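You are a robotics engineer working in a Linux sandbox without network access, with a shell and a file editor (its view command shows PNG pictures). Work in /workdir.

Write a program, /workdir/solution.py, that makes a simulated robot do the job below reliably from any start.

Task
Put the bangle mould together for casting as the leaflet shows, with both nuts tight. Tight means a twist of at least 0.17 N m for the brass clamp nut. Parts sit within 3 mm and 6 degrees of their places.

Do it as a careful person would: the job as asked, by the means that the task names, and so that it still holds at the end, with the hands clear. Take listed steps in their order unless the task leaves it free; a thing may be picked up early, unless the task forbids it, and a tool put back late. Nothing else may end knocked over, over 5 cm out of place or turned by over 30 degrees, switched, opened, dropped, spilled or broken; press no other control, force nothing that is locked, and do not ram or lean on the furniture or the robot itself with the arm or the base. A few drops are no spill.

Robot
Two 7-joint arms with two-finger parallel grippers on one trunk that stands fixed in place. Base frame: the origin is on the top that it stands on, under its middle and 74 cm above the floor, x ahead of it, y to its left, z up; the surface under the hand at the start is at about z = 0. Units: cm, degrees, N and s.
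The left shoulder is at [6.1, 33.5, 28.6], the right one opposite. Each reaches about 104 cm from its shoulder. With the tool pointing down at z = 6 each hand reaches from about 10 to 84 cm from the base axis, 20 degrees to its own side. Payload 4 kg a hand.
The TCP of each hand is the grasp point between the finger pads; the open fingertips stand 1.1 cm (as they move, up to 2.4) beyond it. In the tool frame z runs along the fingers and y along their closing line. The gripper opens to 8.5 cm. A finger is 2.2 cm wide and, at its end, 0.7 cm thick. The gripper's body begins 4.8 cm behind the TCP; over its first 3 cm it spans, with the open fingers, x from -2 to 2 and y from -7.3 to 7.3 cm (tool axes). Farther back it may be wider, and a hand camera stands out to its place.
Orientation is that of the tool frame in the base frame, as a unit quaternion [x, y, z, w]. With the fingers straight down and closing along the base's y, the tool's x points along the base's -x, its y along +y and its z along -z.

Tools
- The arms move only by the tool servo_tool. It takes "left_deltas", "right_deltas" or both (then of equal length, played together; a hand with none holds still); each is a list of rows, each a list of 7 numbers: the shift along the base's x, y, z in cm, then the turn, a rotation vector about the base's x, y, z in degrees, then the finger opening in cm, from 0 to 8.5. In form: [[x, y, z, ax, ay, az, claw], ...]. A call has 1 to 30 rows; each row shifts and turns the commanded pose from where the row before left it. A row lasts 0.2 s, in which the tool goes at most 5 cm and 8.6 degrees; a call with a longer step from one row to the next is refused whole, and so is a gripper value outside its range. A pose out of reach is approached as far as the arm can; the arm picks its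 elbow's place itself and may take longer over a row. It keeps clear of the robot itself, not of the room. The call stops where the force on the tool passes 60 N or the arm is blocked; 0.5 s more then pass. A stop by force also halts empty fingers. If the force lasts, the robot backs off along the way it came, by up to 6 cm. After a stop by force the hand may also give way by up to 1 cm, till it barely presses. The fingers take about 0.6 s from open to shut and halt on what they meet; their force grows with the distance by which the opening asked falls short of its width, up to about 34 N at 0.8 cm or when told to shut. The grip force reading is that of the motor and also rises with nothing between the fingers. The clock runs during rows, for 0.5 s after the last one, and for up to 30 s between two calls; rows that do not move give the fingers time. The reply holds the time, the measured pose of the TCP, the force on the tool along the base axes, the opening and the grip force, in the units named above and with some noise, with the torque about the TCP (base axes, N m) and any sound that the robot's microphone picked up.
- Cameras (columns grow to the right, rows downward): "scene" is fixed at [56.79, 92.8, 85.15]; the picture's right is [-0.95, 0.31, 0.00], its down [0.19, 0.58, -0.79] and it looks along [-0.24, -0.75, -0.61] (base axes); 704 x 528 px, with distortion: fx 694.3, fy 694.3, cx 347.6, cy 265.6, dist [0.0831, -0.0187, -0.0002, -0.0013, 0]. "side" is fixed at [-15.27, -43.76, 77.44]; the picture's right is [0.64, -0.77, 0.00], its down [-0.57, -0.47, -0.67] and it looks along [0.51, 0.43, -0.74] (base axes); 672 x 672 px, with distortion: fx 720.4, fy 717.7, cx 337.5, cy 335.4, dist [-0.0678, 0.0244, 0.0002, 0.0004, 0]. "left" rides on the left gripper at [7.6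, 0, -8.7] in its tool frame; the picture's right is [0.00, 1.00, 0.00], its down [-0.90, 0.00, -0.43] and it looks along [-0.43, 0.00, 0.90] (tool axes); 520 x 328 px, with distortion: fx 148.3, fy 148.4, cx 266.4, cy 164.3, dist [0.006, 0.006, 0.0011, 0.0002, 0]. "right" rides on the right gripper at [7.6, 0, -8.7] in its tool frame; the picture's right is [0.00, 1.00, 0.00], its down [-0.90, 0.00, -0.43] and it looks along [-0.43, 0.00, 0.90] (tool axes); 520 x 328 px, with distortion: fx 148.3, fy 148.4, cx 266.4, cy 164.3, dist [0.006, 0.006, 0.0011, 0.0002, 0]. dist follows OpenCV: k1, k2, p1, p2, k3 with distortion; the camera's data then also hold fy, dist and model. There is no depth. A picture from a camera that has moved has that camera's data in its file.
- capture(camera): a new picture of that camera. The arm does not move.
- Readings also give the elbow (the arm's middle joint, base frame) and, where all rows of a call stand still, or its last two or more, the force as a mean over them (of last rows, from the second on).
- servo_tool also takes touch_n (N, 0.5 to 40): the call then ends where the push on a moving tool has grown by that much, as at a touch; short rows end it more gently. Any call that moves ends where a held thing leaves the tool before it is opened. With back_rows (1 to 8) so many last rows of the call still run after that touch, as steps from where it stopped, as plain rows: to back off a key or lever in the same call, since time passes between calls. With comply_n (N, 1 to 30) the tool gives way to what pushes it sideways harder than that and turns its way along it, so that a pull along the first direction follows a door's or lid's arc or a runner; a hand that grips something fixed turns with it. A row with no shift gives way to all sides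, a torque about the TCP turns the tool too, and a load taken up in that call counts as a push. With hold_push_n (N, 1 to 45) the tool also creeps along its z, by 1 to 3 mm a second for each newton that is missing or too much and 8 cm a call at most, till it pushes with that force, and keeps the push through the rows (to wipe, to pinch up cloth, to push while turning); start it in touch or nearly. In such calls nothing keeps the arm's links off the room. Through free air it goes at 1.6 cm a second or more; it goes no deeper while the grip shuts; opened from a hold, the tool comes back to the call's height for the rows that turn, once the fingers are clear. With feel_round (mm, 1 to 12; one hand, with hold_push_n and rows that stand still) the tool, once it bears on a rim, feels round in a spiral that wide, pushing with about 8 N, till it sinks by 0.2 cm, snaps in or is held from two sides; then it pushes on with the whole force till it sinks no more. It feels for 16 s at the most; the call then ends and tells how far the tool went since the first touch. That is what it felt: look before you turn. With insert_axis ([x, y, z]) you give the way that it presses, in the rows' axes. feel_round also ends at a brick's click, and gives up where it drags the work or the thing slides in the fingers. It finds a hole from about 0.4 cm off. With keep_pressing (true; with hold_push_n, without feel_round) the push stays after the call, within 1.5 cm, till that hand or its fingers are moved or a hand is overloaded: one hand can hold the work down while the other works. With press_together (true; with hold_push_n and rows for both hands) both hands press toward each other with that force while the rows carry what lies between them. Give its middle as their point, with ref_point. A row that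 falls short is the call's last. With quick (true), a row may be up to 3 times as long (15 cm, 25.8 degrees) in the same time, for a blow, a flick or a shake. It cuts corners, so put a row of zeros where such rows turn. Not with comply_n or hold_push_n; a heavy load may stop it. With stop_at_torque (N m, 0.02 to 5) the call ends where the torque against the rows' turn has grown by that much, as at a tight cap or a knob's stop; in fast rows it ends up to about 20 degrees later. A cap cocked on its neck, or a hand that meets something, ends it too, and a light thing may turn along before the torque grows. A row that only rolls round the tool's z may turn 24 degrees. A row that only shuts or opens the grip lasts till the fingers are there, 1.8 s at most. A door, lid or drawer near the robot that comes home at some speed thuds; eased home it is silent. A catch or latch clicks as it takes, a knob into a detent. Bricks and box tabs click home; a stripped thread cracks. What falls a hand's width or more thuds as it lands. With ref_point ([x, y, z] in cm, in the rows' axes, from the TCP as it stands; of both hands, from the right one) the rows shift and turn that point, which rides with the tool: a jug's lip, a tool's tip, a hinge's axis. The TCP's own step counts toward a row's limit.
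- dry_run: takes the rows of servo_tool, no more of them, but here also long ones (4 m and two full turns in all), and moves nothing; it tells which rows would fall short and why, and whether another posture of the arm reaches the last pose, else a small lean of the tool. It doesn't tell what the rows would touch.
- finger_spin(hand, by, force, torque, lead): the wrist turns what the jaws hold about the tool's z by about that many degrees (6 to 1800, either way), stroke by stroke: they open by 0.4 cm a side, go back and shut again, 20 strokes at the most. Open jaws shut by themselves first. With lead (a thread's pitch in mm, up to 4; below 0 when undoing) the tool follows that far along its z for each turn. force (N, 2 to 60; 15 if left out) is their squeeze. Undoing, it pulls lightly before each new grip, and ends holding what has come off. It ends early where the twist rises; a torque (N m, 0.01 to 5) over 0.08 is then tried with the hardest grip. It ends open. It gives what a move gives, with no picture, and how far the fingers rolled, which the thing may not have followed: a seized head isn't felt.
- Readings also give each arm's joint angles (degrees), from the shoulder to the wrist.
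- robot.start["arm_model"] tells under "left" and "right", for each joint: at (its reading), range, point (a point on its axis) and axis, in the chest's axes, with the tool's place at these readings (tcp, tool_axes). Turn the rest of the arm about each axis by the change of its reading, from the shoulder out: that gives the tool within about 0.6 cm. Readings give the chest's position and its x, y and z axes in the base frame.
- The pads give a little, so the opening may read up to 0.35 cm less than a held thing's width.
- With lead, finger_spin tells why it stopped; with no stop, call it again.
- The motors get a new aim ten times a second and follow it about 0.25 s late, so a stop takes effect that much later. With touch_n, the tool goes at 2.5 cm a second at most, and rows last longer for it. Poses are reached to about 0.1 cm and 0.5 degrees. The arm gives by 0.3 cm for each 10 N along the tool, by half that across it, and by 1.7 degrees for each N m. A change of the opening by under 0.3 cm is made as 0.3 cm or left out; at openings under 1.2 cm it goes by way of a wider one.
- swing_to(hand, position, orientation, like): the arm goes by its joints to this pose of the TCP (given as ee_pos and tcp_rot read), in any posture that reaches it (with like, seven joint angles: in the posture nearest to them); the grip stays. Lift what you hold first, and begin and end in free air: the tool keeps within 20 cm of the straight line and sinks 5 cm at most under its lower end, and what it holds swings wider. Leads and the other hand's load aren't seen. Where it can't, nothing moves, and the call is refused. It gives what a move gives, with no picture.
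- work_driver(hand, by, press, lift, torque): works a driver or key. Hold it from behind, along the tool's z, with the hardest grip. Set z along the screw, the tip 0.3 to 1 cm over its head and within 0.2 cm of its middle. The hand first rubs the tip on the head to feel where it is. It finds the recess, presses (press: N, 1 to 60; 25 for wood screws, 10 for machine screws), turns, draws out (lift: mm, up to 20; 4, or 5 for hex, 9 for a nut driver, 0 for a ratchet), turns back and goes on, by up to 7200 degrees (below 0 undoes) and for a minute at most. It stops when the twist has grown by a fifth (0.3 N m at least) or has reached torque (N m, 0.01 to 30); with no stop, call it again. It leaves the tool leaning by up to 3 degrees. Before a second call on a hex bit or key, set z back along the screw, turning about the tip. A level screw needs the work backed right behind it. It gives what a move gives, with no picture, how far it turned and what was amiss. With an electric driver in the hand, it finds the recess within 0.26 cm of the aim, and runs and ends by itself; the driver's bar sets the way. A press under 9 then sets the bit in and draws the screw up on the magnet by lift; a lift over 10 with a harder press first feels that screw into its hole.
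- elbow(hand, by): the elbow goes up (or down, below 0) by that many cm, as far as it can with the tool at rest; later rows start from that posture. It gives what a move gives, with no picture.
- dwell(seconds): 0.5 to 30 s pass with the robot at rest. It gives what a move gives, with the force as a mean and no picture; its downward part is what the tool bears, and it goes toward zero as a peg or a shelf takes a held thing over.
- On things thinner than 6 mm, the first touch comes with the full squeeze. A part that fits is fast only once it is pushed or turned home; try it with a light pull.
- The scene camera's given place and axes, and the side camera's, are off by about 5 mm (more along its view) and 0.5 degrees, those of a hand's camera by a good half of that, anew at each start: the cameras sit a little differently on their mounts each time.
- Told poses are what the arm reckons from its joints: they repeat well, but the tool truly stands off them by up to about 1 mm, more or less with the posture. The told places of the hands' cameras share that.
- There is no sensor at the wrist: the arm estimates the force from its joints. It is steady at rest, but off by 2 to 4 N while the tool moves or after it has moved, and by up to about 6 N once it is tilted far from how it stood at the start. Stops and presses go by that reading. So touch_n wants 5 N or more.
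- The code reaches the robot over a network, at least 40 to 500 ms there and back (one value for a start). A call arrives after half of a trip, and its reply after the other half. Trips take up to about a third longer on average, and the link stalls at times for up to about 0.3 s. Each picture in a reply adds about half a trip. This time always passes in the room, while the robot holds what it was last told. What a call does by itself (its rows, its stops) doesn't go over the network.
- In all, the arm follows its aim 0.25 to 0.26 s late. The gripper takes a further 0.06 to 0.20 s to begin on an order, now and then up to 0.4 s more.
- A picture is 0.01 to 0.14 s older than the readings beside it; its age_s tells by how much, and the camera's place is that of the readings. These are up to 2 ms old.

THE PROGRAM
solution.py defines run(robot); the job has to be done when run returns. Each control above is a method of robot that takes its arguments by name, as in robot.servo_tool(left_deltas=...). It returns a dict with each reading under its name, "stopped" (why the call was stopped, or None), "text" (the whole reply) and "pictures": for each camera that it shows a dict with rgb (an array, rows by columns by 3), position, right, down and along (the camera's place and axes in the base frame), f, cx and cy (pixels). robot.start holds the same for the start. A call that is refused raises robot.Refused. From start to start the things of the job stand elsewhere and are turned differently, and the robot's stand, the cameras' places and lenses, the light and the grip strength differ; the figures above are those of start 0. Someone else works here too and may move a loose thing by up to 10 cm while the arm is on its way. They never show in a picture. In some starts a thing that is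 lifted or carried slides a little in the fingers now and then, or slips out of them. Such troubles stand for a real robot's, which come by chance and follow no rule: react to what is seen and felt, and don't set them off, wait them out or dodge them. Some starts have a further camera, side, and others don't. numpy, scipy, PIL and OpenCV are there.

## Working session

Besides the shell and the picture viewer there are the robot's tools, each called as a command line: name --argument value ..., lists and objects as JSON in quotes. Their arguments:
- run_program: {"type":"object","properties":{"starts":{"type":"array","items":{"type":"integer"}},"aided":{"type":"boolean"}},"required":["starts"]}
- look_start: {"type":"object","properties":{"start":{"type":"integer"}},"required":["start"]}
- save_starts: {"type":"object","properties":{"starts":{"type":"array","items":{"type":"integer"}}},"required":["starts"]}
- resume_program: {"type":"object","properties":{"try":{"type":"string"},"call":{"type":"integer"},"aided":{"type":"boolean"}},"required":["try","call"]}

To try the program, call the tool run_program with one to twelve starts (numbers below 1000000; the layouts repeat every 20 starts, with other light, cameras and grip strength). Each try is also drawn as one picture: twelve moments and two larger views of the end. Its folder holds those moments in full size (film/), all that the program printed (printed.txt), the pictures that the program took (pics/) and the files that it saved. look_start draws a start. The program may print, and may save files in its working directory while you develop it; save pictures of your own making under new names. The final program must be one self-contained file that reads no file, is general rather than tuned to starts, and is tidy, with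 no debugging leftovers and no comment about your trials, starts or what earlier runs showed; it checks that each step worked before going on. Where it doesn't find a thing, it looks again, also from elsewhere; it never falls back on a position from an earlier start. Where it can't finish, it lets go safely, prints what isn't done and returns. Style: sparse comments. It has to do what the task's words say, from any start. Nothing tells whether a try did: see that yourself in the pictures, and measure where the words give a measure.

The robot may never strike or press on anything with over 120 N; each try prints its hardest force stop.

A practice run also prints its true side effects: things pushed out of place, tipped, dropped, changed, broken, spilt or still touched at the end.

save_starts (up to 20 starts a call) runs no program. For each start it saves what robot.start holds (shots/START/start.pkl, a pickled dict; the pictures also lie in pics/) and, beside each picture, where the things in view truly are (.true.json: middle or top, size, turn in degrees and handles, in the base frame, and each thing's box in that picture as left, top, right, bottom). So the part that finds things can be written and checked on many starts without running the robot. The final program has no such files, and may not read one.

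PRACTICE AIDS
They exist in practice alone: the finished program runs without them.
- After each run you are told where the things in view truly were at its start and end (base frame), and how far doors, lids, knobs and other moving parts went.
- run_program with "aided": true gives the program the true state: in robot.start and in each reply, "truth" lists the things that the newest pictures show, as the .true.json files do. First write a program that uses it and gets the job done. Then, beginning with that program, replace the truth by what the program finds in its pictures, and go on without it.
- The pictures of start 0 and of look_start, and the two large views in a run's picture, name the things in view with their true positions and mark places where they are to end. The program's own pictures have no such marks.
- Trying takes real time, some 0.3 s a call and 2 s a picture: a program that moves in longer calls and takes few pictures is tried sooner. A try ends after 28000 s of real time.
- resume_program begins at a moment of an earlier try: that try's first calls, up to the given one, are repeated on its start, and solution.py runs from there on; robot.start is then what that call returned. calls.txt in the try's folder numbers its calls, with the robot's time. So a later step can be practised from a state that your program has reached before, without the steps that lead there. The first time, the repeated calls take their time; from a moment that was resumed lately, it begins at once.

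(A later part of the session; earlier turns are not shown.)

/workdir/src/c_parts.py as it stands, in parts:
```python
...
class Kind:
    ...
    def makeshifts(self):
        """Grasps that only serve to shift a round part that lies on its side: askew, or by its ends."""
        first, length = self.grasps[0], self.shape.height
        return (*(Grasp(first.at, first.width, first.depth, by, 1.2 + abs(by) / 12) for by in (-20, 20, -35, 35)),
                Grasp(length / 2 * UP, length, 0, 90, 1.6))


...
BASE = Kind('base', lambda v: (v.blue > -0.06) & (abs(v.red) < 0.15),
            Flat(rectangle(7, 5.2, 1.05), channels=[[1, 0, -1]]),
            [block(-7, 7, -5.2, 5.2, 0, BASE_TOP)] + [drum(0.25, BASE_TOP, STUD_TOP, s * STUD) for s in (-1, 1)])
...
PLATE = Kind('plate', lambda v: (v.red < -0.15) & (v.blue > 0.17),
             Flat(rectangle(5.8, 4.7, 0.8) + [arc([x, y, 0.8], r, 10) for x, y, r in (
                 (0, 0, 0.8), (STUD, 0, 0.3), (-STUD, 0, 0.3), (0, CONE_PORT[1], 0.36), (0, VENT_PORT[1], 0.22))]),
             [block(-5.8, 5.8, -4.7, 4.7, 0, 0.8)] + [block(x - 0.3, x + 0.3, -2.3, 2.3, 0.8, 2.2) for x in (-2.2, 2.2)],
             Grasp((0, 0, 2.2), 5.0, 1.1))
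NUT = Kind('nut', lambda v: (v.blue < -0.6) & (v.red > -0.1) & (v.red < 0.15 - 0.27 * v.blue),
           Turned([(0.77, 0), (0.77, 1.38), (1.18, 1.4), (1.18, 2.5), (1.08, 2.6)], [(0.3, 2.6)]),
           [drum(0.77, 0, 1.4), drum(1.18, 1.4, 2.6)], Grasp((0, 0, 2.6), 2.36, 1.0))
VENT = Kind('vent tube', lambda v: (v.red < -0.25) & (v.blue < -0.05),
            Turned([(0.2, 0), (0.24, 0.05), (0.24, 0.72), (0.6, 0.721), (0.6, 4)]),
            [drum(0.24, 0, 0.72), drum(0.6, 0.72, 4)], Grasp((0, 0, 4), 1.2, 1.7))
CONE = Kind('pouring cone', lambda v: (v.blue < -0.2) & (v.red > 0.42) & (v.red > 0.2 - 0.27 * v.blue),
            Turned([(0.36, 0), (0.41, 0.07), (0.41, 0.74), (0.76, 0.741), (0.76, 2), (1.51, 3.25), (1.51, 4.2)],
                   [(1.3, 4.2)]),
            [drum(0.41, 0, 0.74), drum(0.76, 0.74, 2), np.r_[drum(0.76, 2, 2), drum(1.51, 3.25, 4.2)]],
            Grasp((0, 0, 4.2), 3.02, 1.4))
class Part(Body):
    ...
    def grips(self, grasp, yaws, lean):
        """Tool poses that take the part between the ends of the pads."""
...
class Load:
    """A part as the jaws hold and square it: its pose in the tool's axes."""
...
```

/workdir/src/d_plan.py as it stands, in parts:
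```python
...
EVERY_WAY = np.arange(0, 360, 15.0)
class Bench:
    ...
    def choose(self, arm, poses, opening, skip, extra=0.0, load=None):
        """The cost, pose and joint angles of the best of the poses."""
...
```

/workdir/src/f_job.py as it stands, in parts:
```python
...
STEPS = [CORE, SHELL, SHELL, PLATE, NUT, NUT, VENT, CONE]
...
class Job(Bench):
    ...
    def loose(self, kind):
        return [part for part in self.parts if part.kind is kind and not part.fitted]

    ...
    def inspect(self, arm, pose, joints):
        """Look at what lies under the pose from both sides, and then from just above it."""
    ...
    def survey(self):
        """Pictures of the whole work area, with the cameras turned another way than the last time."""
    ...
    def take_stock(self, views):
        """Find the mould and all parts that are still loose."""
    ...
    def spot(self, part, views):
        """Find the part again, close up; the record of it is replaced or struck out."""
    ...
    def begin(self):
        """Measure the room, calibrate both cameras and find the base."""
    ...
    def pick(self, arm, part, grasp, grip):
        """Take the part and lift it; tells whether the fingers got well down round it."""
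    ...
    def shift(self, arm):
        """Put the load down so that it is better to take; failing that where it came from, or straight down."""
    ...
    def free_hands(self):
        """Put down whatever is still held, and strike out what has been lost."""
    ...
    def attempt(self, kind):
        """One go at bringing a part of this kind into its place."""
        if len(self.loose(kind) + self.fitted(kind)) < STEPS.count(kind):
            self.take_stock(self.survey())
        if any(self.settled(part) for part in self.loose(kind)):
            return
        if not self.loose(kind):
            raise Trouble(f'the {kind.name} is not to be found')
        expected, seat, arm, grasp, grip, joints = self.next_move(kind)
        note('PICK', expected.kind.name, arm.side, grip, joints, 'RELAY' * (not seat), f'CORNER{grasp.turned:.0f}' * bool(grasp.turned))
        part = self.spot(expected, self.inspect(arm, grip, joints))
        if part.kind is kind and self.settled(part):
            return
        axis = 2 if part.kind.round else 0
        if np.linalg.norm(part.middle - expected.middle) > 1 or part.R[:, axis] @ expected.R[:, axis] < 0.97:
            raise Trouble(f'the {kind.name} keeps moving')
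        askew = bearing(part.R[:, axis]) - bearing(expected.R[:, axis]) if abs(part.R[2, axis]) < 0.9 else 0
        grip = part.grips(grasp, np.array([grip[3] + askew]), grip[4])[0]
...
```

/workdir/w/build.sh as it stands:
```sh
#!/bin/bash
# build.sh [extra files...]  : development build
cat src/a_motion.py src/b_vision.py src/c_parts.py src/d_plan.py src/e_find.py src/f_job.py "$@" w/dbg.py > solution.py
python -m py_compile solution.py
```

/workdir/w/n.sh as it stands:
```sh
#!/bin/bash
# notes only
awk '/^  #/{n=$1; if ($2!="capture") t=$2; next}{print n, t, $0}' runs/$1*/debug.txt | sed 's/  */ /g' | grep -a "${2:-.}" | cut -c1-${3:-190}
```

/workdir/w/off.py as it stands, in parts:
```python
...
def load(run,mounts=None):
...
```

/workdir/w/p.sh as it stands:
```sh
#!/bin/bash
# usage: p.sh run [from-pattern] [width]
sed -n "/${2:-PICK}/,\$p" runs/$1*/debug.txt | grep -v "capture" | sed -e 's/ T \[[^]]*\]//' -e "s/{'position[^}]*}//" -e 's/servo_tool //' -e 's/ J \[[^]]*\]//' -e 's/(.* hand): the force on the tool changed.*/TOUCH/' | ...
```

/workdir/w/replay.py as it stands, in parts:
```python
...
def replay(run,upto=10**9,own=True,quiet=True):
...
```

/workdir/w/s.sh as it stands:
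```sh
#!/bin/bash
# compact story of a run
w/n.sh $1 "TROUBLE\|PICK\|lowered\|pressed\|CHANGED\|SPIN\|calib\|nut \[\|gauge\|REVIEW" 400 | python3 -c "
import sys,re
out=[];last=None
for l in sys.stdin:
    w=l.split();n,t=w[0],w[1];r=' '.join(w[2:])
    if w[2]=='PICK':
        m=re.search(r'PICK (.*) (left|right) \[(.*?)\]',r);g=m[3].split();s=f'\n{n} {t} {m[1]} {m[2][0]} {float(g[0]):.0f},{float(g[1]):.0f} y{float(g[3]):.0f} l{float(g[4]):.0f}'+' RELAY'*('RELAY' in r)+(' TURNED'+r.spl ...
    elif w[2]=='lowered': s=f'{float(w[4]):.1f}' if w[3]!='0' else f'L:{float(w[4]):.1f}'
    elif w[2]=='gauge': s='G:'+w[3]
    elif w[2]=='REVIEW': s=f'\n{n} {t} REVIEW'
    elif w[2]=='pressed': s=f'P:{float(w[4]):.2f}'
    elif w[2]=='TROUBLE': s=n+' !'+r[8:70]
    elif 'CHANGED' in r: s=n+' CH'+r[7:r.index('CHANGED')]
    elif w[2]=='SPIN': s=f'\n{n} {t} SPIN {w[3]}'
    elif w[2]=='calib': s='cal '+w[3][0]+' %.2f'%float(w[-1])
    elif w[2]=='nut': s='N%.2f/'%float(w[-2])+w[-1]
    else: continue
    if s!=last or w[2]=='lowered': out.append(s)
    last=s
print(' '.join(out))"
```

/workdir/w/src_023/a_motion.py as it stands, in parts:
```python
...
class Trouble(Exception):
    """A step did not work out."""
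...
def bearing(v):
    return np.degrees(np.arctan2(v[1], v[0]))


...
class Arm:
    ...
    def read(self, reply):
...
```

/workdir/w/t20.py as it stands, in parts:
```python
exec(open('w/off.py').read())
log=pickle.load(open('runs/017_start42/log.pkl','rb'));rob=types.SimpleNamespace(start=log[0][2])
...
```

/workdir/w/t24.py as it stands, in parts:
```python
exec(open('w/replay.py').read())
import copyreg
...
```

```bash
cd /workdir; cat > w/grab.py <<'E'
# grab.py RUN CALL : save the job's state after that call (replaying the run's own code); also writes w/res.py to resume from it
import sys,base64;exec(open('w/replay.py').read())
run,upto=sys.argv[1],int(sys.argv[2]);g,job=replay(run,upto)
if not hasattr(job,'leaflet'):
    o={};exec(open('w/off.py').read(),o);o['room'](job,int(run.split('start')[1]))
S=dict(start=job.robot.start,leaflet=job.leaflet,sides=job.sides,vacated=job.vacated,
 parts=[(p.kind.name,p.p,p.R,p.fitted,p.shifted,p.tight) for p in job.parts],
 arms=[dict({k:v for k,v in vars(a).items() if k not in('robot','load')},load=a.load and dict({k:v for k,v in vars(a.load).items() if k not in('part','kind','grasp')},i=job.parts.index(a.load.part))) for a in job.arms])
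os.makedirs('w/st',exist_ok=True);pickle.dump(S,open(f'w/st/{run}_{upto}.pkl','wb'))
open('w/res.py','w').write(f'''

import pickle, base64
_S = pickle.loads(base64.b64decode({base64.b64encode(pickle.dumps(S))!r}))
'''+open('w/restore.py').read()+'''
_init = Job.__init__
def _new(self, robot):
    robot.start = {**_S['start'], **robot.start}; _init(self, robot); restore(self, _S)
Job.__init__ = _new
Job.begin = lambda self: None
''')
E
cat > w/restore.py <<'E'
def restore(job,s):
    KN={k.name:k for k in [BASE]+STEPS}
    for n,p,R,f,sh,t in s['parts']:
        q=Part(KN[n],p,R);q.fitted,q.shifted,q.tight=f,sh,t;job.parts.append(q)
    for a,d in zip(job.arms,s['arms']):
        d=dict(d);L=d.pop('load');vars(a).update(d)
        if L: a.load=Load.__new__(Load);vars(a.load).update(L);a.load.part=job.parts[L['i']];a.load.kind=a.load.part.kind;a.load.grasp=a.load.kind.grasps[0]
    job.leaflet,job.sides,job.vacated=s['leaflet'],s['sides'],s['vacated'];return job
E
cat > w/st.py <<'E'
exec(open('w/off.py').read());exec(open('w/restore.py').read())
def note(*a): pass
def state(name):
    s=pickle.load(open(f'w/st/{name}.pkl','rb'));return restore(Job(types.SimpleNamespace(start=s['start'])),s)
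E
time python w/grab.py 023_start52 372; sed -n '370,376p' runs/023_start52/calls.txt | cut -c1-150; w/build.sh w/res.py
```

```text
stopped 372 Trouble('no hand can take the pouring cone where it is')
370 1103.3 s capture
371 1105.3 s servo_tool
372 1105.7 s capture
373 1136.2 s servo_tool
374 1138.4 s swing_to
real	2m7.346s
user	2m1.037s
sys	0m0.522s
```

resume_program --try "023_start52" --call 372

```text
start 52: the program ran to its end; ended at 1283 s after 69 calls; force stops 0; side effects: none; picture: runs/024_start52/film.png
truly, at the start (base frame, cm): mould base plate middle [23.9, 8.8, 2.5], turned 175.0 degrees; mould core middle [18.6, 34.8, 3.2], turned 153.0 degrees; pink half shell middle [29.5, 33.9, 1.5], turned -84.0 degrees; pink half shell middle [30.6, 23.6, 1.5], turned 96.0 degrees; blue mould plate middle [29.8, -15.0, 1.6], turned -90.0 degrees; orange pouring cone middle [17.0, -29.9, 2.1], turned 106.0 degrees; green vent tube middle [27.9, -24.9, 2.5], turned -38.0 degrees; brass clamp nut middle [24.6, -6.3, 1.8], turned 95.0 degrees; brass clamp nut middle [28.7, -29.5, 1.3], turned -40.0 degrees; leaflet middle [51.0, -0.3, 13.3], turned -92.0 degrees; black felt tray middle [25.8, -15.0, 0.9], turned -90.0 degrees; grey felt tray middle [26.0, 28.3, 0.6], turned -84.0 degrees
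truly, at the end (base frame, cm): mould base plate middle [23.9, 8.7, 2.5], turned 175.0 degrees; mould core middle [23.9, 8.7, 3.9], turned 78.0 degrees; pink half shell middle [21.1, 9.0, 2.2], turned 175.0 degrees; pink half shell middle [26.9, 8.4, 2.2], turned -5.0 degrees; blue mould plate middle [23.9, 8.7, 4.3], turned -5.0 degrees; orange pouring cone middle [24.2, 12.1, 5.3], turned 73.0 degrees; green vent tube middle [23.6, 5.3, 5.2], turned -9.0 degrees; brass clamp nut middle [28.8, 8.3, 5.3], turned 53.0 degrees; brass clamp nut middle [19.0, 9.2, 5.3], turned -31.0 degrees; grey felt tray middle [26.0, 28.4, 0.6], turned -84.0 degrees; black felt tray middle [25.8, -15.0, 0.9], turned -90.0 degrees; leaflet middle [51.0, -0.3, 13.3], turned -92.0 degrees
The mould is put together and both nuts are tight.
```

```bash
cd /workdir; w/s.sh 024_start52; w/n.sh 024_start52 . 220
```

```text
#21 !the pouring cone lies awkwardly 
#21 1165.1 pouring cone l 28,-16 y-150 l-40 #27 !the pouring cone keeps moving 
#27 1183.8 pouring cone l 29,-15 y177 l-30 G:-0.01 L:-0.0 
#61 1255.2 REVIEW
 PICK pouring cone right [ 13.58 -36.22 2.93 152.2 40. ] [ -8.17 47.79 25. 138.7 -23.89 40.6 28.91] RELAY CORNER35
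 route 1.3 z10
#7 1119.8 locate pouring cone [ 13.59 -36.85 1.16] t76 y114.4 r0.73 m0.78 c0.53; [ 13.59 -36.85 1.16] t76 y114.2 r0.65 m0.78 c0.53;
#13 1134.0 in hand [0.05 0. 0.05] 0.0 0.47 [0.47 0.48 0.41 0.4 0.67 0.45]
#15 1136.7 in hand [0.03 0. 0.05] -0.0 0.48 [0.48 0.53 0.43 0.54 0.59 0.54]
#15 1136.7 route 0.1 z11
#21 1165.1 TROUBLE the pouring cone lies awkwardly
#21 1165.1 PICK pouring cone left [ 28.05 -16.01 3.42 -150.3 -40. ] [ 72.92 63.81 -25. 73.29 57.47 81.04 -147.06] 
#21 1165.1 route 1.3 z25
#23 1171.4 route 1.3 z11
#27 1183.8 locate pouring cone [ 30.56 -15.4 1.71] t76 y176.9 r0.94 m0.89 c0.92; [ 29.98 -15.61 3.48] t76 y38.8 r0.27 m0.36 c0.62;
#27 1183.8 TROUBLE the pouring cone keeps moving
#27 1183.8 PICK pouring cone left [ 28.81 -15.31 3.53 176.94 -30. ] [ 65.36 51.19 -25. 99.05 70.18 52.66 -132.93] 
#27 1183.8 route 1.1 z11
#31 1196.0 locate pouring cone [ 30.55 -15.42 1.5 ] t76 y177.0 r0.95 m0.82 c0.90; [ 30.55 -15.42 1.52] t76 y177.0 r0.95 m0.82 c0.90;
#37 1210.9 in hand [-0.14 0. 0.36] 0.0 0.83 [0.83 0.82]
#39 1213.2 in hand [-0. 0. 0.03] 0.0 0.82 [0.82 0.83]
#39 1213.2 route 0.1 z14
#43 1225.3 in hand [-0.06 0. -0.07] -0.0 0.76 [0.76 0.81]
#45 1228.0 in hand [-0.02 0. -0.02] -0.0 0.74 [0.74 0.73]
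#47 1230.4 in hand [-0.03 0. -0.04] -0.0 0.79 [0.79 0.79]
#47 1230.4 track plate [-0.01 -0.01 0. ] -0.50 m0.66 s0.40
#47 1230.4 PLACE pouring cone [24.18 10.94 7.62 90. 45.98] [ 67.53 49.07 0. 100.15 16.52 75.11 11.68]
#49 1236.5 gauge -0.01
#53 1244.4 lowered 0 -0.02 [0. 0. 0.] 0.0
#55 1248.1 route 1.3 z13
#61 1255.2 track plate [-0.01 0.01 0. ] 0.26 m0.88 s0.28
#61 1255.2 locate pouring cone [24.15 12.14 5.57] t0 y-5.1 r0.52 m0.56 c0.55; [24.18 12.46 5.31] t0 y-0.0 r0.28 m0.41 c0.56;
#61 1255.2 REVIEW right [ 23.87 8.67 11. 180. 0. ]
#61 1255.2 route 1.3 z25
#62 1266.7 route 1.3 z16
#68 1275.8 track plate [ 0.06 -0.01 0. ] 0.08 m0.78 s0.54
#68 1275.8 locate vent tube [23.56 5.29 5.13] t0 y-5.0 r0.87 m0.81 c0.76; [23.57 5.29 5.14] t0 y-5.0 r0.87 m0.81 c0.76;
#68 1275.8 locate pouring cone [24.13 12.14 5.51] t0 y-5.0 r0.66 m0.69 c0.58; [24.13 12.14 5.52] t0 y0.0 r0.57 m0.68 c0.58;
#68 1275.8 route 1.3 z25
```

```bash
cd /workdir; for d in runs/01[6-9]* runs/02*; do [ -f $d/debug.txt ] && echo "$(basename $d): $(grep -a TROUBLE $d/debug.txt | cut -c9-60 | sed 's/the //g' | tr '\n' ';' | cut -c1-330)"; done
```

```text
016_start40: 
017_start40: core keeps moving;
017_start41: core keeps moving;mould is not to be seen;mould is not to be seen;mould is not to be seen;mould is not to be seen;mould is not to be seen;mould is not to be seen;mould is not to be seen;mould is not to be seen;mould is not to be seen;mould is not to be seen;mould is not to be seen;mould is not to be seen;mould is not to be seen;
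017_start42: no hand can take half shell where it is;no hand can take half shell where it is;no hand can take half shell where it is;no hand can take half shell where it is;no hand can take half shell where it is;no hand can take half shell where it is;no hand can take half shell where it is;no hand can take half shell where it is;no hand ca
017_start45: half shell does not go into its place;mould is not to be seen;mould is not to be seen;mould is not to be seen;mould is not to be seen;mould is not to be seen;mould is not to be seen;mould is not to be seen;mould is not to be seen;mould is not to be seen;mould is not to be seen;mould is not to be seen;mould is not to be seen;moul
018_start41: half shell did not stay in its place;half shell did not stay in its place;half shell did not stay in its place;half shell does not go into its place;half shell does not go into its place;half shell keeps moving;
018_start42: half shell did not stay in its place;half shell does not go into its place;half shell keeps moving;half shell is not where it was;no hand can take half shell where it is;no hand can take half shell where it is;no hand can take half shell where it is;no hand can take half shell where it is;no hand can take half shell where it is;
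018_start43: core keeps moving;vent tube does not go into its place;right arm has no clear way;vent tube does not go into its place;right arm has no clear way;vent tube does not go into its place;right arm has no clear way;vent tube does not go into its place;right arm refused: it found no way there; nothin;vent tube does not go into its pla
018_start44: fingers missed nut;nut keeps moving;pouring cone lies awkwardly;
018_start45: half shell did not stay in its place;half shell is not where it was;mould is not to be seen;mould is not to be seen;mould is not to be seen;mould is not to be seen;mould is not to be seen;mould is not to be seen;mould is not to be seen;mould is not to be seen;mould is not to be seen;mould is not to be seen;
018_start49: 
018_start51: no hand can take vent tube where it is;no hand can take vent tube where it is;no hand can take vent tube where it is;no hand can take vent tube where it is;no hand can take vent tube where it is;no hand can take vent tube where it is;no hand can take vent tube where it is;no hand can take vent tube where it is;no hand can take v
018_start54: fingers missed core;core keeps moving;half shell did not stay in its place;half shell did not stay in its place;something is in way of pouring cone;something is in way of pouring cone;something is in way of pouring cone;something is in way of pouring cone;something is in way of pouring cone;something is in way of pouring cone;so
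019_start42: 
019_start43: 
019_start45: half shell did not stay in its place;half shell lies awkwardly;left arm has no clear way;left arm has no clear way;left arm has no clear way;left arm has no clear way;left arm has no clear way;left arm has no clear way;left arm has no clear way;left arm has no clear way;left arm has no clear way;left arm has no clear way;left ar
019_start49: half shell did not stay in its place;half shell lies awkwardly;half shell did not stay in its place;half shell does not go into its place;half shell did not stay in its place;half shell did not stay in its place;half shell did not stay in its place;half shell does not go into its place;nut is not where it was;
019_start51: vent tube lies awkwardly;vent tube keeps moving;vent tube keeps moving;right arm refused: it found no way there; nothin;right arm refused: it found no way there; nothin;right arm refused: it found no way there; nothin;right arm refused: it found no way there; nothin;right arm refused: it found no way there; nothin;right arm refu
019_start54: right arm: stopped (right hand): held thing ;left arm has no clear way;pouring cone keeps moving;right arm: stopped (right hand): held thing ;
020_start44: no hand can take half shell where it is;no hand can take half shell where it is;no hand can take half shell where it is;no hand can take half shell where it is;no hand can take half shell where it is;no hand can take half shell where it is;no hand can take half shell where it is;no hand can take half shell where it is;no hand ca
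020_start45: right arm has no clear way;right arm has no clear way;right arm has no clear way;right arm has no clear way;right arm has no clear way;right arm has no clear way;right arm has no clear way;right arm has no clear way;right arm has no clear way;right arm has no clear way;right arm has no clear way;right arm has no clear way;right 
020_start46: left arm: stopped in row 4 (left hand): held;
020_start47: core did not stay in its place;half shell did not stay in its place;no hand can take half shell where it is;no hand can take half shell where it is;no hand can take half shell where it is;no hand can take half shell where it is;no hand can take half shell where it is;no hand can take half shell where it is;no hand can take half 
020_start49: 
020_start51: vent tube lies awkwardly;vent tube lies awkwardly;something is in way of vent tube;
023_start44: fingers missed half shell;half shell keeps moving;pouring cone lies awkwardly;pouring cone keeps moving;
023_start45: nut is not where it was;nut lies awkwardly;nut keeps moving;nut lies awkwardly;
023_start47: fingers missed half shell;half shell keeps moving;
023_start48: fingers missed half shell;half shell keeps moving;
023_start50: 
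023_start52: half shell does not go into its place;pouring cone keeps moving;no hand can take pouring cone where it is;no hand can take pouring cone where it is;no hand can take pouring cone where it is;no hand can take pouring cone where it is;no hand can take pouring cone where it is;no hand can take pouring cone where it is;no hand can ta
024_start52: pouring cone lies awkwardly;pouring cone keeps moving;
```

```bash
cd /workdir; cat > w/x9.py <<'E'


def _assemble(self):
    self.begin()
    rng = np.random.default_rng(1)
    free = self.loose(PLATE)[0].middle * [0, 1, 0] + [self.leaflet[:, 0].mean() - 8, 0, 0]
    for kind in (CONE, VENT, NUT):
        for which, lean in ((None, -40), (4, 0), (4, 30), (3, 35), (2, 0), (4, -35), (1, -30)):
            try:
                self.free_hands()
                if len(self.loose(kind)) < STEPS.count(kind): self.take_stock(self.survey())
                part = self.loose(kind)[0]
                if which is None and not part.upright: continue
                if which is not None and part.upright: continue
                grasp = kind.grasps[0] if which is None else kind.makeshifts()[which]
                for rep in range(2):
                    yaws = EVERY_WAY if which is None else bearing(part.R[:, 2]) + grasp.turned + np.array([0., 180])
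                    cost, grip, joints, arm = min(((*self.choose(a, part.grips(grasp, yaws, lean), grasp.opening, part, max(0.0, -a.sign * part.p[1]) / 4), a) for a in self.arms), key=lambda o: o[0])
                    if not np.isfinite(cost): raise Trouble('skip')
                    note('PICK', kind.name, arm.side, grip, joints, f'CORNER{grasp.turned:.0f}')
                    old = part; part = self.spot(part, self.inspect(arm, grip, joints))
                    if np.linalg.norm(old.middle - part.middle) < 1 and old.R[:, 2] @ part.R[:, 2] > .97: break
                grip = part.grips(grasp, grip[3:4], lean)[0]
                self.pick(arm, part, grasp, grip)
                note('   held', arm.opening, grasp.width)
                arm.load.upright = False
                self.vacated = [np.r_[22 + 4 * STEPS.index(kind) % 3 * 2, -38, 0]]
                self.shift(arm)
            except Trouble as t:
                note('TROUBLE', t)
Job.assemble = _assemble
E
sed -i 's/self.vacated = \[np.r_.*/self.vacated = [np.array({CONE: [36, -42, 0], VENT: [28, -44, 0], NUT: [44, -40, 0]}[kind], float)]/; /free = self.loose/d' w/x9.py; w/build.sh w/x9.py
```

```text
(no output)
```

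run_program --starts '[43,54]'

```text
start 43: the program ran to its end; ended at 343 s after 135 calls; force stops 0; side effects: none; picture: runs/025_start43/film.png
truly, at the start (base frame, cm): mould base plate middle [36.5, -2.2, 2.5], turned 134.0 degrees; mould core middle [28.2, 19.7, 3.2], turned -85.0 degrees; pink half shell middle [38.6, 25.0, 1.5], turned 101.0 degrees; pink half shell middle [38.8, 15.4, 1.5], turned 95.0 degrees; blue mould plate middle [39.8, -25.0, 1.6], turned -90.0 degrees; orange pouring cone middle [31.7, -17.2, 2.6], turned 81.0 degrees; green vent tube middle [32.4, -22.0, 1.1], turned -89.0 degrees; brass clamp nut middle [32.6, -38.0, 1.3], turned -70.0 degrees; brass clamp nut middle [27.8, -31.1, 1.8], turned -89.0 degrees; leaflet middle [61.6, -3.9, 13.3], turned -86.0 degrees; black felt tray middle [35.8, -25.0, 0.9], turned -90.0 degrees; grey felt tray middle [34.4, 20.2, 0.6], turned -85.0 degrees
truly, at the end (base frame, cm): mould base plate middle [36.5, -2.2, 2.5], turned 134.0 degrees; mould core middle [28.2, 19.7, 3.2], turned -85.0 degrees; pink half shell middle [38.6, 25.0, 1.5], turned 101.0 degrees; pink half shell middle [35.9, 14.8, 1.5], turned 96.0 degrees; blue mould plate middle [39.8, -25.0, 1.6], turned -90.0 degrees; orange pouring cone middle [31.8, -17.1, 2.6], turned 80.0 degrees; green vent tube middle [32.4, -22.0, 1.1], turned -89.0 degrees; brass clamp nut middle [32.6, -38.0, 1.3], turned -70.0 degrees; brass clamp nut middle [27.8, -31.1, 1.8], turned -89.0 degrees; black felt tray middle [35.8, -25.0, 0.9], turned -90.0 degrees; grey felt tray middle [34.4, 20.2, 0.6], turned -85.0 degrees
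The mould is put together and both nuts are tight.

start 54: the program ran to its end; ended at 228 s after 84 calls; force stops 0; side effects: bm cone is still touched; picture: runs/025_start54/film.png
truly, at the start (base frame, cm): mould base plate middle [31.1, 2.7, 2.5], turned 126.0 degrees; mould core middle [27.6, 32.2, 3.2], turned 96.0 degrees; pink half shell middle [38.6, 31.7, 1.5], turned -86.0 degrees; pink half shell middle [32.9, 22.1, 1.5], turned -61.0 degrees; blue mould plate middle [39.8, -20.0, 1.6], turned -90.0 degrees; orange pouring cone middle [41.9, -32.4, 1.1], turned -126.0 degrees; green vent tube middle [36.9, -12.2, 2.5], turned -13.0 degrees; brass clamp nut middle [26.7, -28.9, 1.8], turned -142.0 degrees; brass clamp nut middle [28.5, -34.3, 1.3], turned -171.0 degrees; leaflet middle [59.9, -4.8, 13.3], turned -92.0 degrees; grey felt tray middle [35.1, 26.2, 0.6], turned -86.0 degrees; black felt tray middle [35.8, -20.0, 0.9], turned -90.0 degrees
truly, at the end (base frame, cm): mould base plate middle [31.1, 2.7, 2.5], turned 126.0 degrees; mould core middle [27.6, 32.2, 3.2], turned 96.0 degrees; pink half shell middle [38.6, 31.7, 1.5], turned -86.0 degrees; pink half shell middle [32.9, 22.1, 1.5], turned -61.0 degrees; blue mould plate middle [41.2, -20.5, 1.6], turned -87.0 degrees; orange pouring cone middle [29.0, -34.8, 22.7], turned -41.0 degrees; green vent tube middle [35.2, -12.2, 1.4], turned 163.0 degrees; brass clamp nut middle [28.5, -30.0, 1.8], turned -139.0 degrees; brass clamp nut middle [28.5, -34.3, 1.3], turned -171.0 degrees; grey felt tray middle [35.1, 26.2, 0.6], turned -86.0 degrees; black felt tray middle [37.2, -20.7, 0.9], turned -87.0 degrees
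Stopped, as list index out of range. Not done: fit a core, fit a half shell, fit a half shell, fit a plate, fit a nut, fit a nut, tighten a nut, tighten a nut, fit a vent tube, fit a pouring cone, look the mould over.
```

```bash
cd /workdir; w/n.sh 025_start43 "PICK\|TROUB\|held\|room\|calib\|locate" 200 | tail -42; w/n.sh 025_start54 . 200 | tail -42;  w/p.sh 025_start54 PICK 230 | tail -42
```

```text
#16 34.5 room [ 53.52 -25.25 -0. 51. 16.75 0. ] [np.float64(57.5), np.float64(62.25)]
#16 34.5 locate half shell [38.24 25.64 1.26] t0 y100.8 r0.98 m0.95 c0.94; [38.46 16.05 1.18] t0 y95.2 r0.97 m0.95 c0.92; [41.41 23.5 0.93] t0 y5.1 r0.28 m0.35 c0.44;
#16 34.5 locate plate [ 39.52 -24.71 0.87] t0 y90.1 r0.88 m0.85 c0.96; [ 30.11 -20.19 0.58] t0 y90.3 r0.05 m0.58 c0.02;
#16 34.5 locate base [36.09 -1.55 1.51] t0 y134.3 r0.44 m0.42 c0.91; [39.02 17.96 1.51] t0 y95.0 r0.30 m0.33 c0.65;
#24 62.0 calib left [-0.66 -0.04 1.94 0.05 0.21 0.24] [38.65 12.11 0.5 ] 95.44533412497901 0.28439649418932267
#24 62.0 locate half shell [38.84 15.54 1.85] t0 y95.0 r0.92 m0.95 c0.67; [38.67 25.16 1.86] t0 y100.8 r0.91 m0.96 c0.58; [37.94 22.64 1.86] t0 y113.1 r0.25 m0.39 c0.35;
#24 62.0 locate plate [ 39.81 -25.18 1.45] t0 y89.8 r0.89 m0.86 c0.95; [38.36 14.52 1.45] t2 y3.5 r-0.11 m0.51 c0.00;
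#24 62.0 locate base [36.62 -2.3 1.51] t0 y134.2 r0.72 m0.69 c0.97; [ 40.28 -26.33 1.51] t0 y89.9 r0.06 m0.39 c0.19;
#33 97.9 calib right [ 0.06 -0.28 0.19 -0.27 0.01 0.04] [ 39.86 -25.05 0.5 ] -90.16785641677545 0.9353228103050205
#46 125.8 room [ 53.52 -25.25 -0. 51. 16.75 0. ] [np.float64(57.5), np.float64(62.25)]
#46 125.8 locate half shell [38.21 25.49 1.17] t0 y100.9 r1.01 m0.98 c0.93; [35.46 15.25 1.16] t0 y96.2 r1.01 m0.98 c0.92; [ 39.47 -21.55 -0.16] t0 y90.3 r-0.35 m0.64 c0.00;
#46 125.8 locate plate [ 39.47 -24.84 0.87] t0 y90.2 r0.91 m0.87 c0.96; [36.69 -2.51 1.27] t0 y136.1 r-0.20 m0.36 c0.00;
#46 125.8 locate base [36.11 -1.67 1.51] t0 y134.5 r0.62 m0.60 c0.90; [ 40.05 -25.68 1.51] t0 y90.2 r0.27 m0.61 c0.18;
#54 154.0 calib left [ 0.19 0. -0.26 -0.49 0.11 0.19] [36.1 11.88 0.5 ] 95.90024569038803 0.9690317315596562
#54 154.0 locate base [36.6 -2.25 1.51] t0 y134.2 r0.76 m0.73 c0.95; [ 40.46 -21.88 1.51] t0 y88.6 r0.16 m0.36 c0.30;
#54 154.0 locate core [28.27 19.67 2.45] t0 y0.0 r0.74 m0.74 c0.81; [39.22 22.84 2.5 ] t0 y-0.0 r-0.10 m0.36 c0.08;
#54 154.0 locate half shell [35.83 15.12 1.44] t0 y96.1 r0.77 m0.77 c0.80; [38.6 25.37 1.41] t0 y100.8 r0.72 m0.72 c0.82; [38.63 25.35 1.41] t2 y100.4 r0.69 m0.75 c0.81;
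#54 154.0 locate plate [ 39.79 -25.06 1.37] t0 y89.6 r0.73 m0.70 c0.95; [ 39.67 -22.12 3.63] t0 y89.9 r0.33 m0.33 c0.77;
#54 154.0 locate nut [ 27.82 -31.09 2.05] t0 y0.0 r0.54 m0.66 c0.57; [ 27.81 -31.1 2.03] t0 y-0.0 r0.54 m0.65 c0.57; [ 27.81 -31.1 2.03] t0 y-0.0 r0.53 m0.65 c0.57;
#54 154.0 locate vent tube [ 32.44 -22. 1.18] t90 y1.1 r0.53 m0.59 c0.67; [ 32.41 -22. 1.17] t92 y0.4 r0.49 m0.61 c0.68;
#54 154.0 locate pouring cone [ 31.69 -17.22 2.8 ] t0 y0.0 r0.67 m0.67 c0.82; [ 31.7 -17.23 2.8 ] t0 y0.0 r0.67 m0.67 c0.81;
#54 154.0 PICK pouring cone right [ 31.48 -16.43 5.83 105. -40. ] [ 60.22 44.29 0. 113.68 32.52 57.38 -161.72] CORNER0
#61 199.4 locate pouring cone [ 31.76 -17.2 2.85] t0 y-0.0 r1.05 m0.95 c0.84; [ 31.78 -17.2 2.85] t1 y-0.0 r0.89 m0.95 c0.83;
#69 209.6 held 2.96 3.02
#75 219.1 PICK vent tube right [ 32.49 -22. 3.01 271.14 0. ] [ 22.27 31.06 0. 136.13 -0.01 12.81 68.88] CORNER90
#83 237.7 locate vent tube [ 32.39 -22.04 1.03] t90 y0.5 r0.90 m0.81 c0.81; [ 32.39 -22.04 1.03] t90 y0.5 r0.82 m0.82 c0.82;
#87 247.3 TROUBLE something is in the way of the vent tube
#87 247.3 PICK vent tube right [ 32.44 -21.5 3.17 270.52 30. ] [ 45.52 41.86 0. 120.34 30.45 44.24 18.06] CORNER90
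#95 255.8 locate vent tube [ 32.42 -22.01 1.1 ] t90 y0.4 r0.89 m0.76 c0.90; [ 32.42 -22.01 1.1 ] t90 y0.3 r0.80 m0.75 c0.89;
#99 266.5 TROUBLE something is in the way of the vent tube
#99 266.5 TROUBLE skip
#99 266.5 TROUBLE skip
#99 266.5 PICK vent tube right [ 32.47 -21.37 3.14 90.37 -35. ] [ 65.44 46.93 25. 117.68 9.68 43.78 -141.85] CORNER90
#107 281.1 locate vent tube [ 32.4 -21.98 1.03] t90 y0.0 r0.92 m0.85 c0.78; [ 32.4 -21.98 1.03] t90 y0.1 r0.83 m0.84 c0.79;
#111 291.1 TROUBLE something is in the way of the vent tube
#111 291.1 TROUBLE skip
#111 291.1 PICK nut right [ 28.42 -31.69 4.78 315. -40. ] [-36.99 48.15 -25. 117.89 -1.42 52.32 150. ] CORNER0
#119 312.3 locate nut [ 27.84 -31.15 1.92] t0 y0.0 r0.62 m0.74 c0.41; [ 27.84 -31.15 1.92] t0 y0.0 r0.55 m0.74 c0.41;
#127 323.6 held 2.49 2.36
#33 104.0 ports [0.7 0.69 0. 0.69 0.61 0.58] [0.35 0. 0. 0.34 0.25 0.2 ] [ True False False True True True]
#33 104.0 locate nut [ 28.54 -34.34 1.36] t0 y-0.0 r0.76 m0.80 c0.72; [ 28.54 -34.34 1.36] t0 y-0.0 r0.76 m0.80 c0.72; [ 26.71 -28.87 1.91] t0 y-0.0 r0.65 m0.73 c0.64;
#33 104.0 locate vent tube [ 36.9 -12.12 2.47] t0 y0.0 r0.84 m0.82 c0.85; [ 36.9 -12.12 2.47] t0 y0.0 r0.84 m0.81 c0.85;
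#33 104.0 locate pouring cone [ 42.12 -32.41 1.19] t76 y-25.0 r0.76 m0.73 c0.86; [ 42.12 -32.42 1.17] t76 y-25.1 r0.76 m0.73 c0.86;
#33 104.0 PICK pouring cone right [ 41.95 -32.33 2.36 245.04 0. ] [ 0.84 35.91 0. 123.03 -0.02 21.06 64.24] CORNER90
#33 104.0 route 1.3 z9
#40 137.2 locate pouring cone [ 42.06 -32.43 1.18] t76 y-25.3 r0.92 m0.79 c0.91; [ 42.06 -32.43 1.19] t74 y-25.4 r0.89 m0.81 c0.91;
#47 152.5 TROUBLE the fingers missed the pouring cone
#47 152.5 PICK pouring cone right [ 41.67 -32.82 2.65 64.68 30. ] [-25.6 40.59 0. 130.67 -75. 31.18 -17.06] CORNER90
#47 152.5 route 1.3 z10
#55 165.6 locate pouring cone [ 41.9 -32.38 1.22] t76 y-23.7 r0.51 m0.45 c0.76; [ 41.61 -32.18 0.75] t75 y-15.2 r0.19 m0.37 c0.72;
#61 182.3 TROUBLE the right arm: stopped in row 3 (right hand): the held thing left the tool; the commanded pose is now the measured one
#61 182.3 TROUBLE skip
#61 182.3 PICK pouring cone right [ 42.97 -32.85 2.79 121.26 0. ] [ 0.01 35.88 0. 121.03 -0.02 23.09 -58.73] CORNER-35
#61 182.3 route 1.3 z11
#69 193.4 locate pouring cone [ 41.93 -32.25 1.2 ] t76 y-24.6 r0.14 m0.26 c0.19; [ 41.92 -32.24 2.37] t76 y-19.7 r0.10 m0.22 c0.24;
#69 193.4 TROUBLE the pouring cone is not where it was
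#69 193.4 route 1.3 z25
#71 203.0 route 1.3 z22
#73 208.3 route 1.3 z22
#75 210.7 route 1.3 z25
#77 214.0 route 1.3 z25
#78 216.8 route 1.3 z22
#80 222.3 route 1.3 z22
#82 224.7 route 1.3 z25
#84 228.0 track base [ 0.01 -0.04 0. ] -0.05 m0.77 s0.99
#84 228.0 locate core [27.53 32.31 2.43] t0 y0.0 r0.87 m0.87 c0.81; [27.53 32.31 2.43] t1 y0.0 r0.81 m0.87 c0.81;
#84 228.0 locate half shell [33.01 21.83 1.42] t0 y-61.3 r0.92 m0.92 c0.78; [38.64 31.35 1.44] t0 y-85.6 r0.86 m0.90 c0.64; [38.64 31.35 1.44] t0 y-85.8 r0.81 m0.90 c0.64;
#84 228.0 locate plate [ 41.18 -20.44 1.3 ] t0 y93.1 r0.83 m0.80 c0.97; [ 40.74 -17.05 4.11] t3 y93.7 r0.28 m0.36 c0.72;
#84 228.0 ports [0.75 0.75 0.82 0.63 0.64 0.66] [0.48 0.51 0.58 0. 0.26 0.26] [ True True True False True True]
#84 228.0 locate nut [ 28.5 -29.95 1.98] t0 y0.0 r0.59 m0.68 c0.61; [ 28.48 -30.02 1.94] t0 y-0.0 r0.57 m0.66 c0.62; [ 28.5 -34.33 1.31] t0 y-0.0 r0.56 m0.66 c0.62;
#84 228.0 locate vent tube [ 35.24 -12.2 1.34] t75 y103.5 r0.78 m0.83 c0.81; [ 35.16 -11.96 1.46] t90 y-75.9 r0.62 m0.64 c0.75;
#84 228.0 locate pouring cone [18.86 -0.28 3.26] t76 y-170.5 r0.05 m0.36 c0.20; [ 19.04 -14.49 2.85] t180 y-9.0 r0.05 m0.37 c0.16;
#84 228.0 GAVE UP Traceback (most recent call last):
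#84 228.0 File "solution.py", line 1570, in run
#84 228.0 job.assemble()
#84 228.0 ~~~~~~~~~~~~^^
#84 228.0 File "solution.py", line 1586, in _assemble
#84 228.0 part = self.loose(kind)[0]
#84 228.0 ~~~~~~~~~~~~~~~~^^^
#84 228.0 IndexError: list index out of range
#84 228.0 
   route 1.3 z11
  #62 184.0 r  [41.39, -32.84, 10.98] F [0.9, -1.2, -1.5] w 3.31 4.5
  #63 187.8 swing_to r  [34.42, -29.96, 10.97] F [-1.9, -0.7, -0.3] w 3.31 4.0
  #64 189.0 r  [34.44, -29.96, 8.5] F [-0.5, 0.4, -0.1] w 3.31 3.5
  #66 191.3 r  [44.38, -23.96, 8.51] F [-3.0, -2.1, -0.2] w 3.31 4.2
  #68 193.4 r  [42.96, -32.86, 8.5] F [-1.9, 1.0, -0.1] w 3.31 3.7
   locate pouring cone [ 41.93 -32.25   1.2 ] t76 y-24.6 r0.14 m0.26 c0.19; [ 41.92 -32.24   2.37] t76 y-19.7 r0.10 m0.22 c0.24;
TROUBLE the pouring cone is not where it was
   route 1.3 z25
  #70 198.9 r  [42.96, -32.85, 9.01] F [-0.4, 0.4, -2.8] w 3.31 4.4
  #71 203.0 swing_to r  [28.01, -34.0, 25.0] F [-0.3, -0.8, -1.6] w 3.31 2.9
   route 1.3 z22
  #72 208.3 swing_to l  [25.95, 3.94, 21.94] F [0.9, 0.5, -2.0] w 8.51 0.1
   route 1.3 z22
  #74 210.7 swing_to l  [26.0, 19.06, 22.02] F [0.1, -0.7, -1.5] w 8.51 0.0
   route 1.3 z25
  #76 214.0 swing_to l  [27.99, 34.04, 25.01] F [0.7, -2.1, -1.1] w 8.51 0.1
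   route 1.3 z25
  #78 216.8 swing_to l  [28.0, 33.99, 24.98] F [0.3, -1.3, -2.3] w 8.51 0.0
   route 1.3 z22
  #79 222.3 swing_to r  [26.01, -4.01, 22.01] F [0.9, -3.1, 0.1] w 3.31 3.8
   route 1.3 z22
  #81 224.7 swing_to r  [26.0, -18.99, 22.03] F [-0.1, 0.9, -0.5] w 3.31 3.8
   route 1.3 z25
  #83 228.0 swing_to r  [28.02, -34.06, 24.97] F [0.2, 1.1, -0.1] w 3.31 3.5
   track base [ 0.01 -0.04  0.  ] -0.05 m0.77 s0.99
   locate core [27.53 32.31  2.43] t0 y0.0 r0.87 m0.87 c0.81; [27.53 32.31  2.43] t1 y0.0 r0.81 m0.87 c0.81;
   locate half shell [33.01 21.83  1.42] t0 y-61.3 r0.92 m0.92 c0.78; [38.64 31.35  1.44] t0 y-85.6 r0.86 m0.90 c0.64; [38.64 31.35  1.44] t0 y-85.8 r0.81 m0.90 c0.64;
   locate plate [ 41.18 -20.44   1.3 ] t0 y93.1 r0.83 m0.80 c0.97; [ 40.74 -17.05   4.11] t3 y93.7 r0.28 m0.36 c0.72;
   ports [0.75 0.75 0.82 0.63 0.64 0.66] [0.48 0.51 0.58 0.   0.26 0.26] [ True  True  True False  True  True]
   locate nut [ 28.5  -29.95   1.98] t0 y0.0 r0.59 m0.68 c0.61; [ 28.48 -30.02   1.94] t0 y-0.0 r0.57 m0.66 c0.62; [ 28.5  -34.33   1.31] t0 y-0.0 r0.56 m0.66 c0.62;
   locate vent tube [ 35.24 -12.2    1.34] t75 y103.5 r0.78 m0.83 c0.81; [ 35.16 -11.96   1.46] t90 y-75.9 r0.62 m0.64 c0.75;
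   locate pouring cone [18.86 -0.28  3.26] t76 y-170.5 r0.05 m0.36 c0.20; [ 19.04 -14.49   2.85] t180 y-9.0 r0.05 m0.37 c0.16;
GAVE UP Traceback (most recent call last):
  File "solution.py", line 1570, in run
    job.assemble()
    ~~~~~~~~~~~~^^
  File "solution.py", line 1586, in _assemble
    part = self.loose(kind)[0]
           ~~~~~~~~~~~~~~~~^^^
IndexError: list index out of range
```

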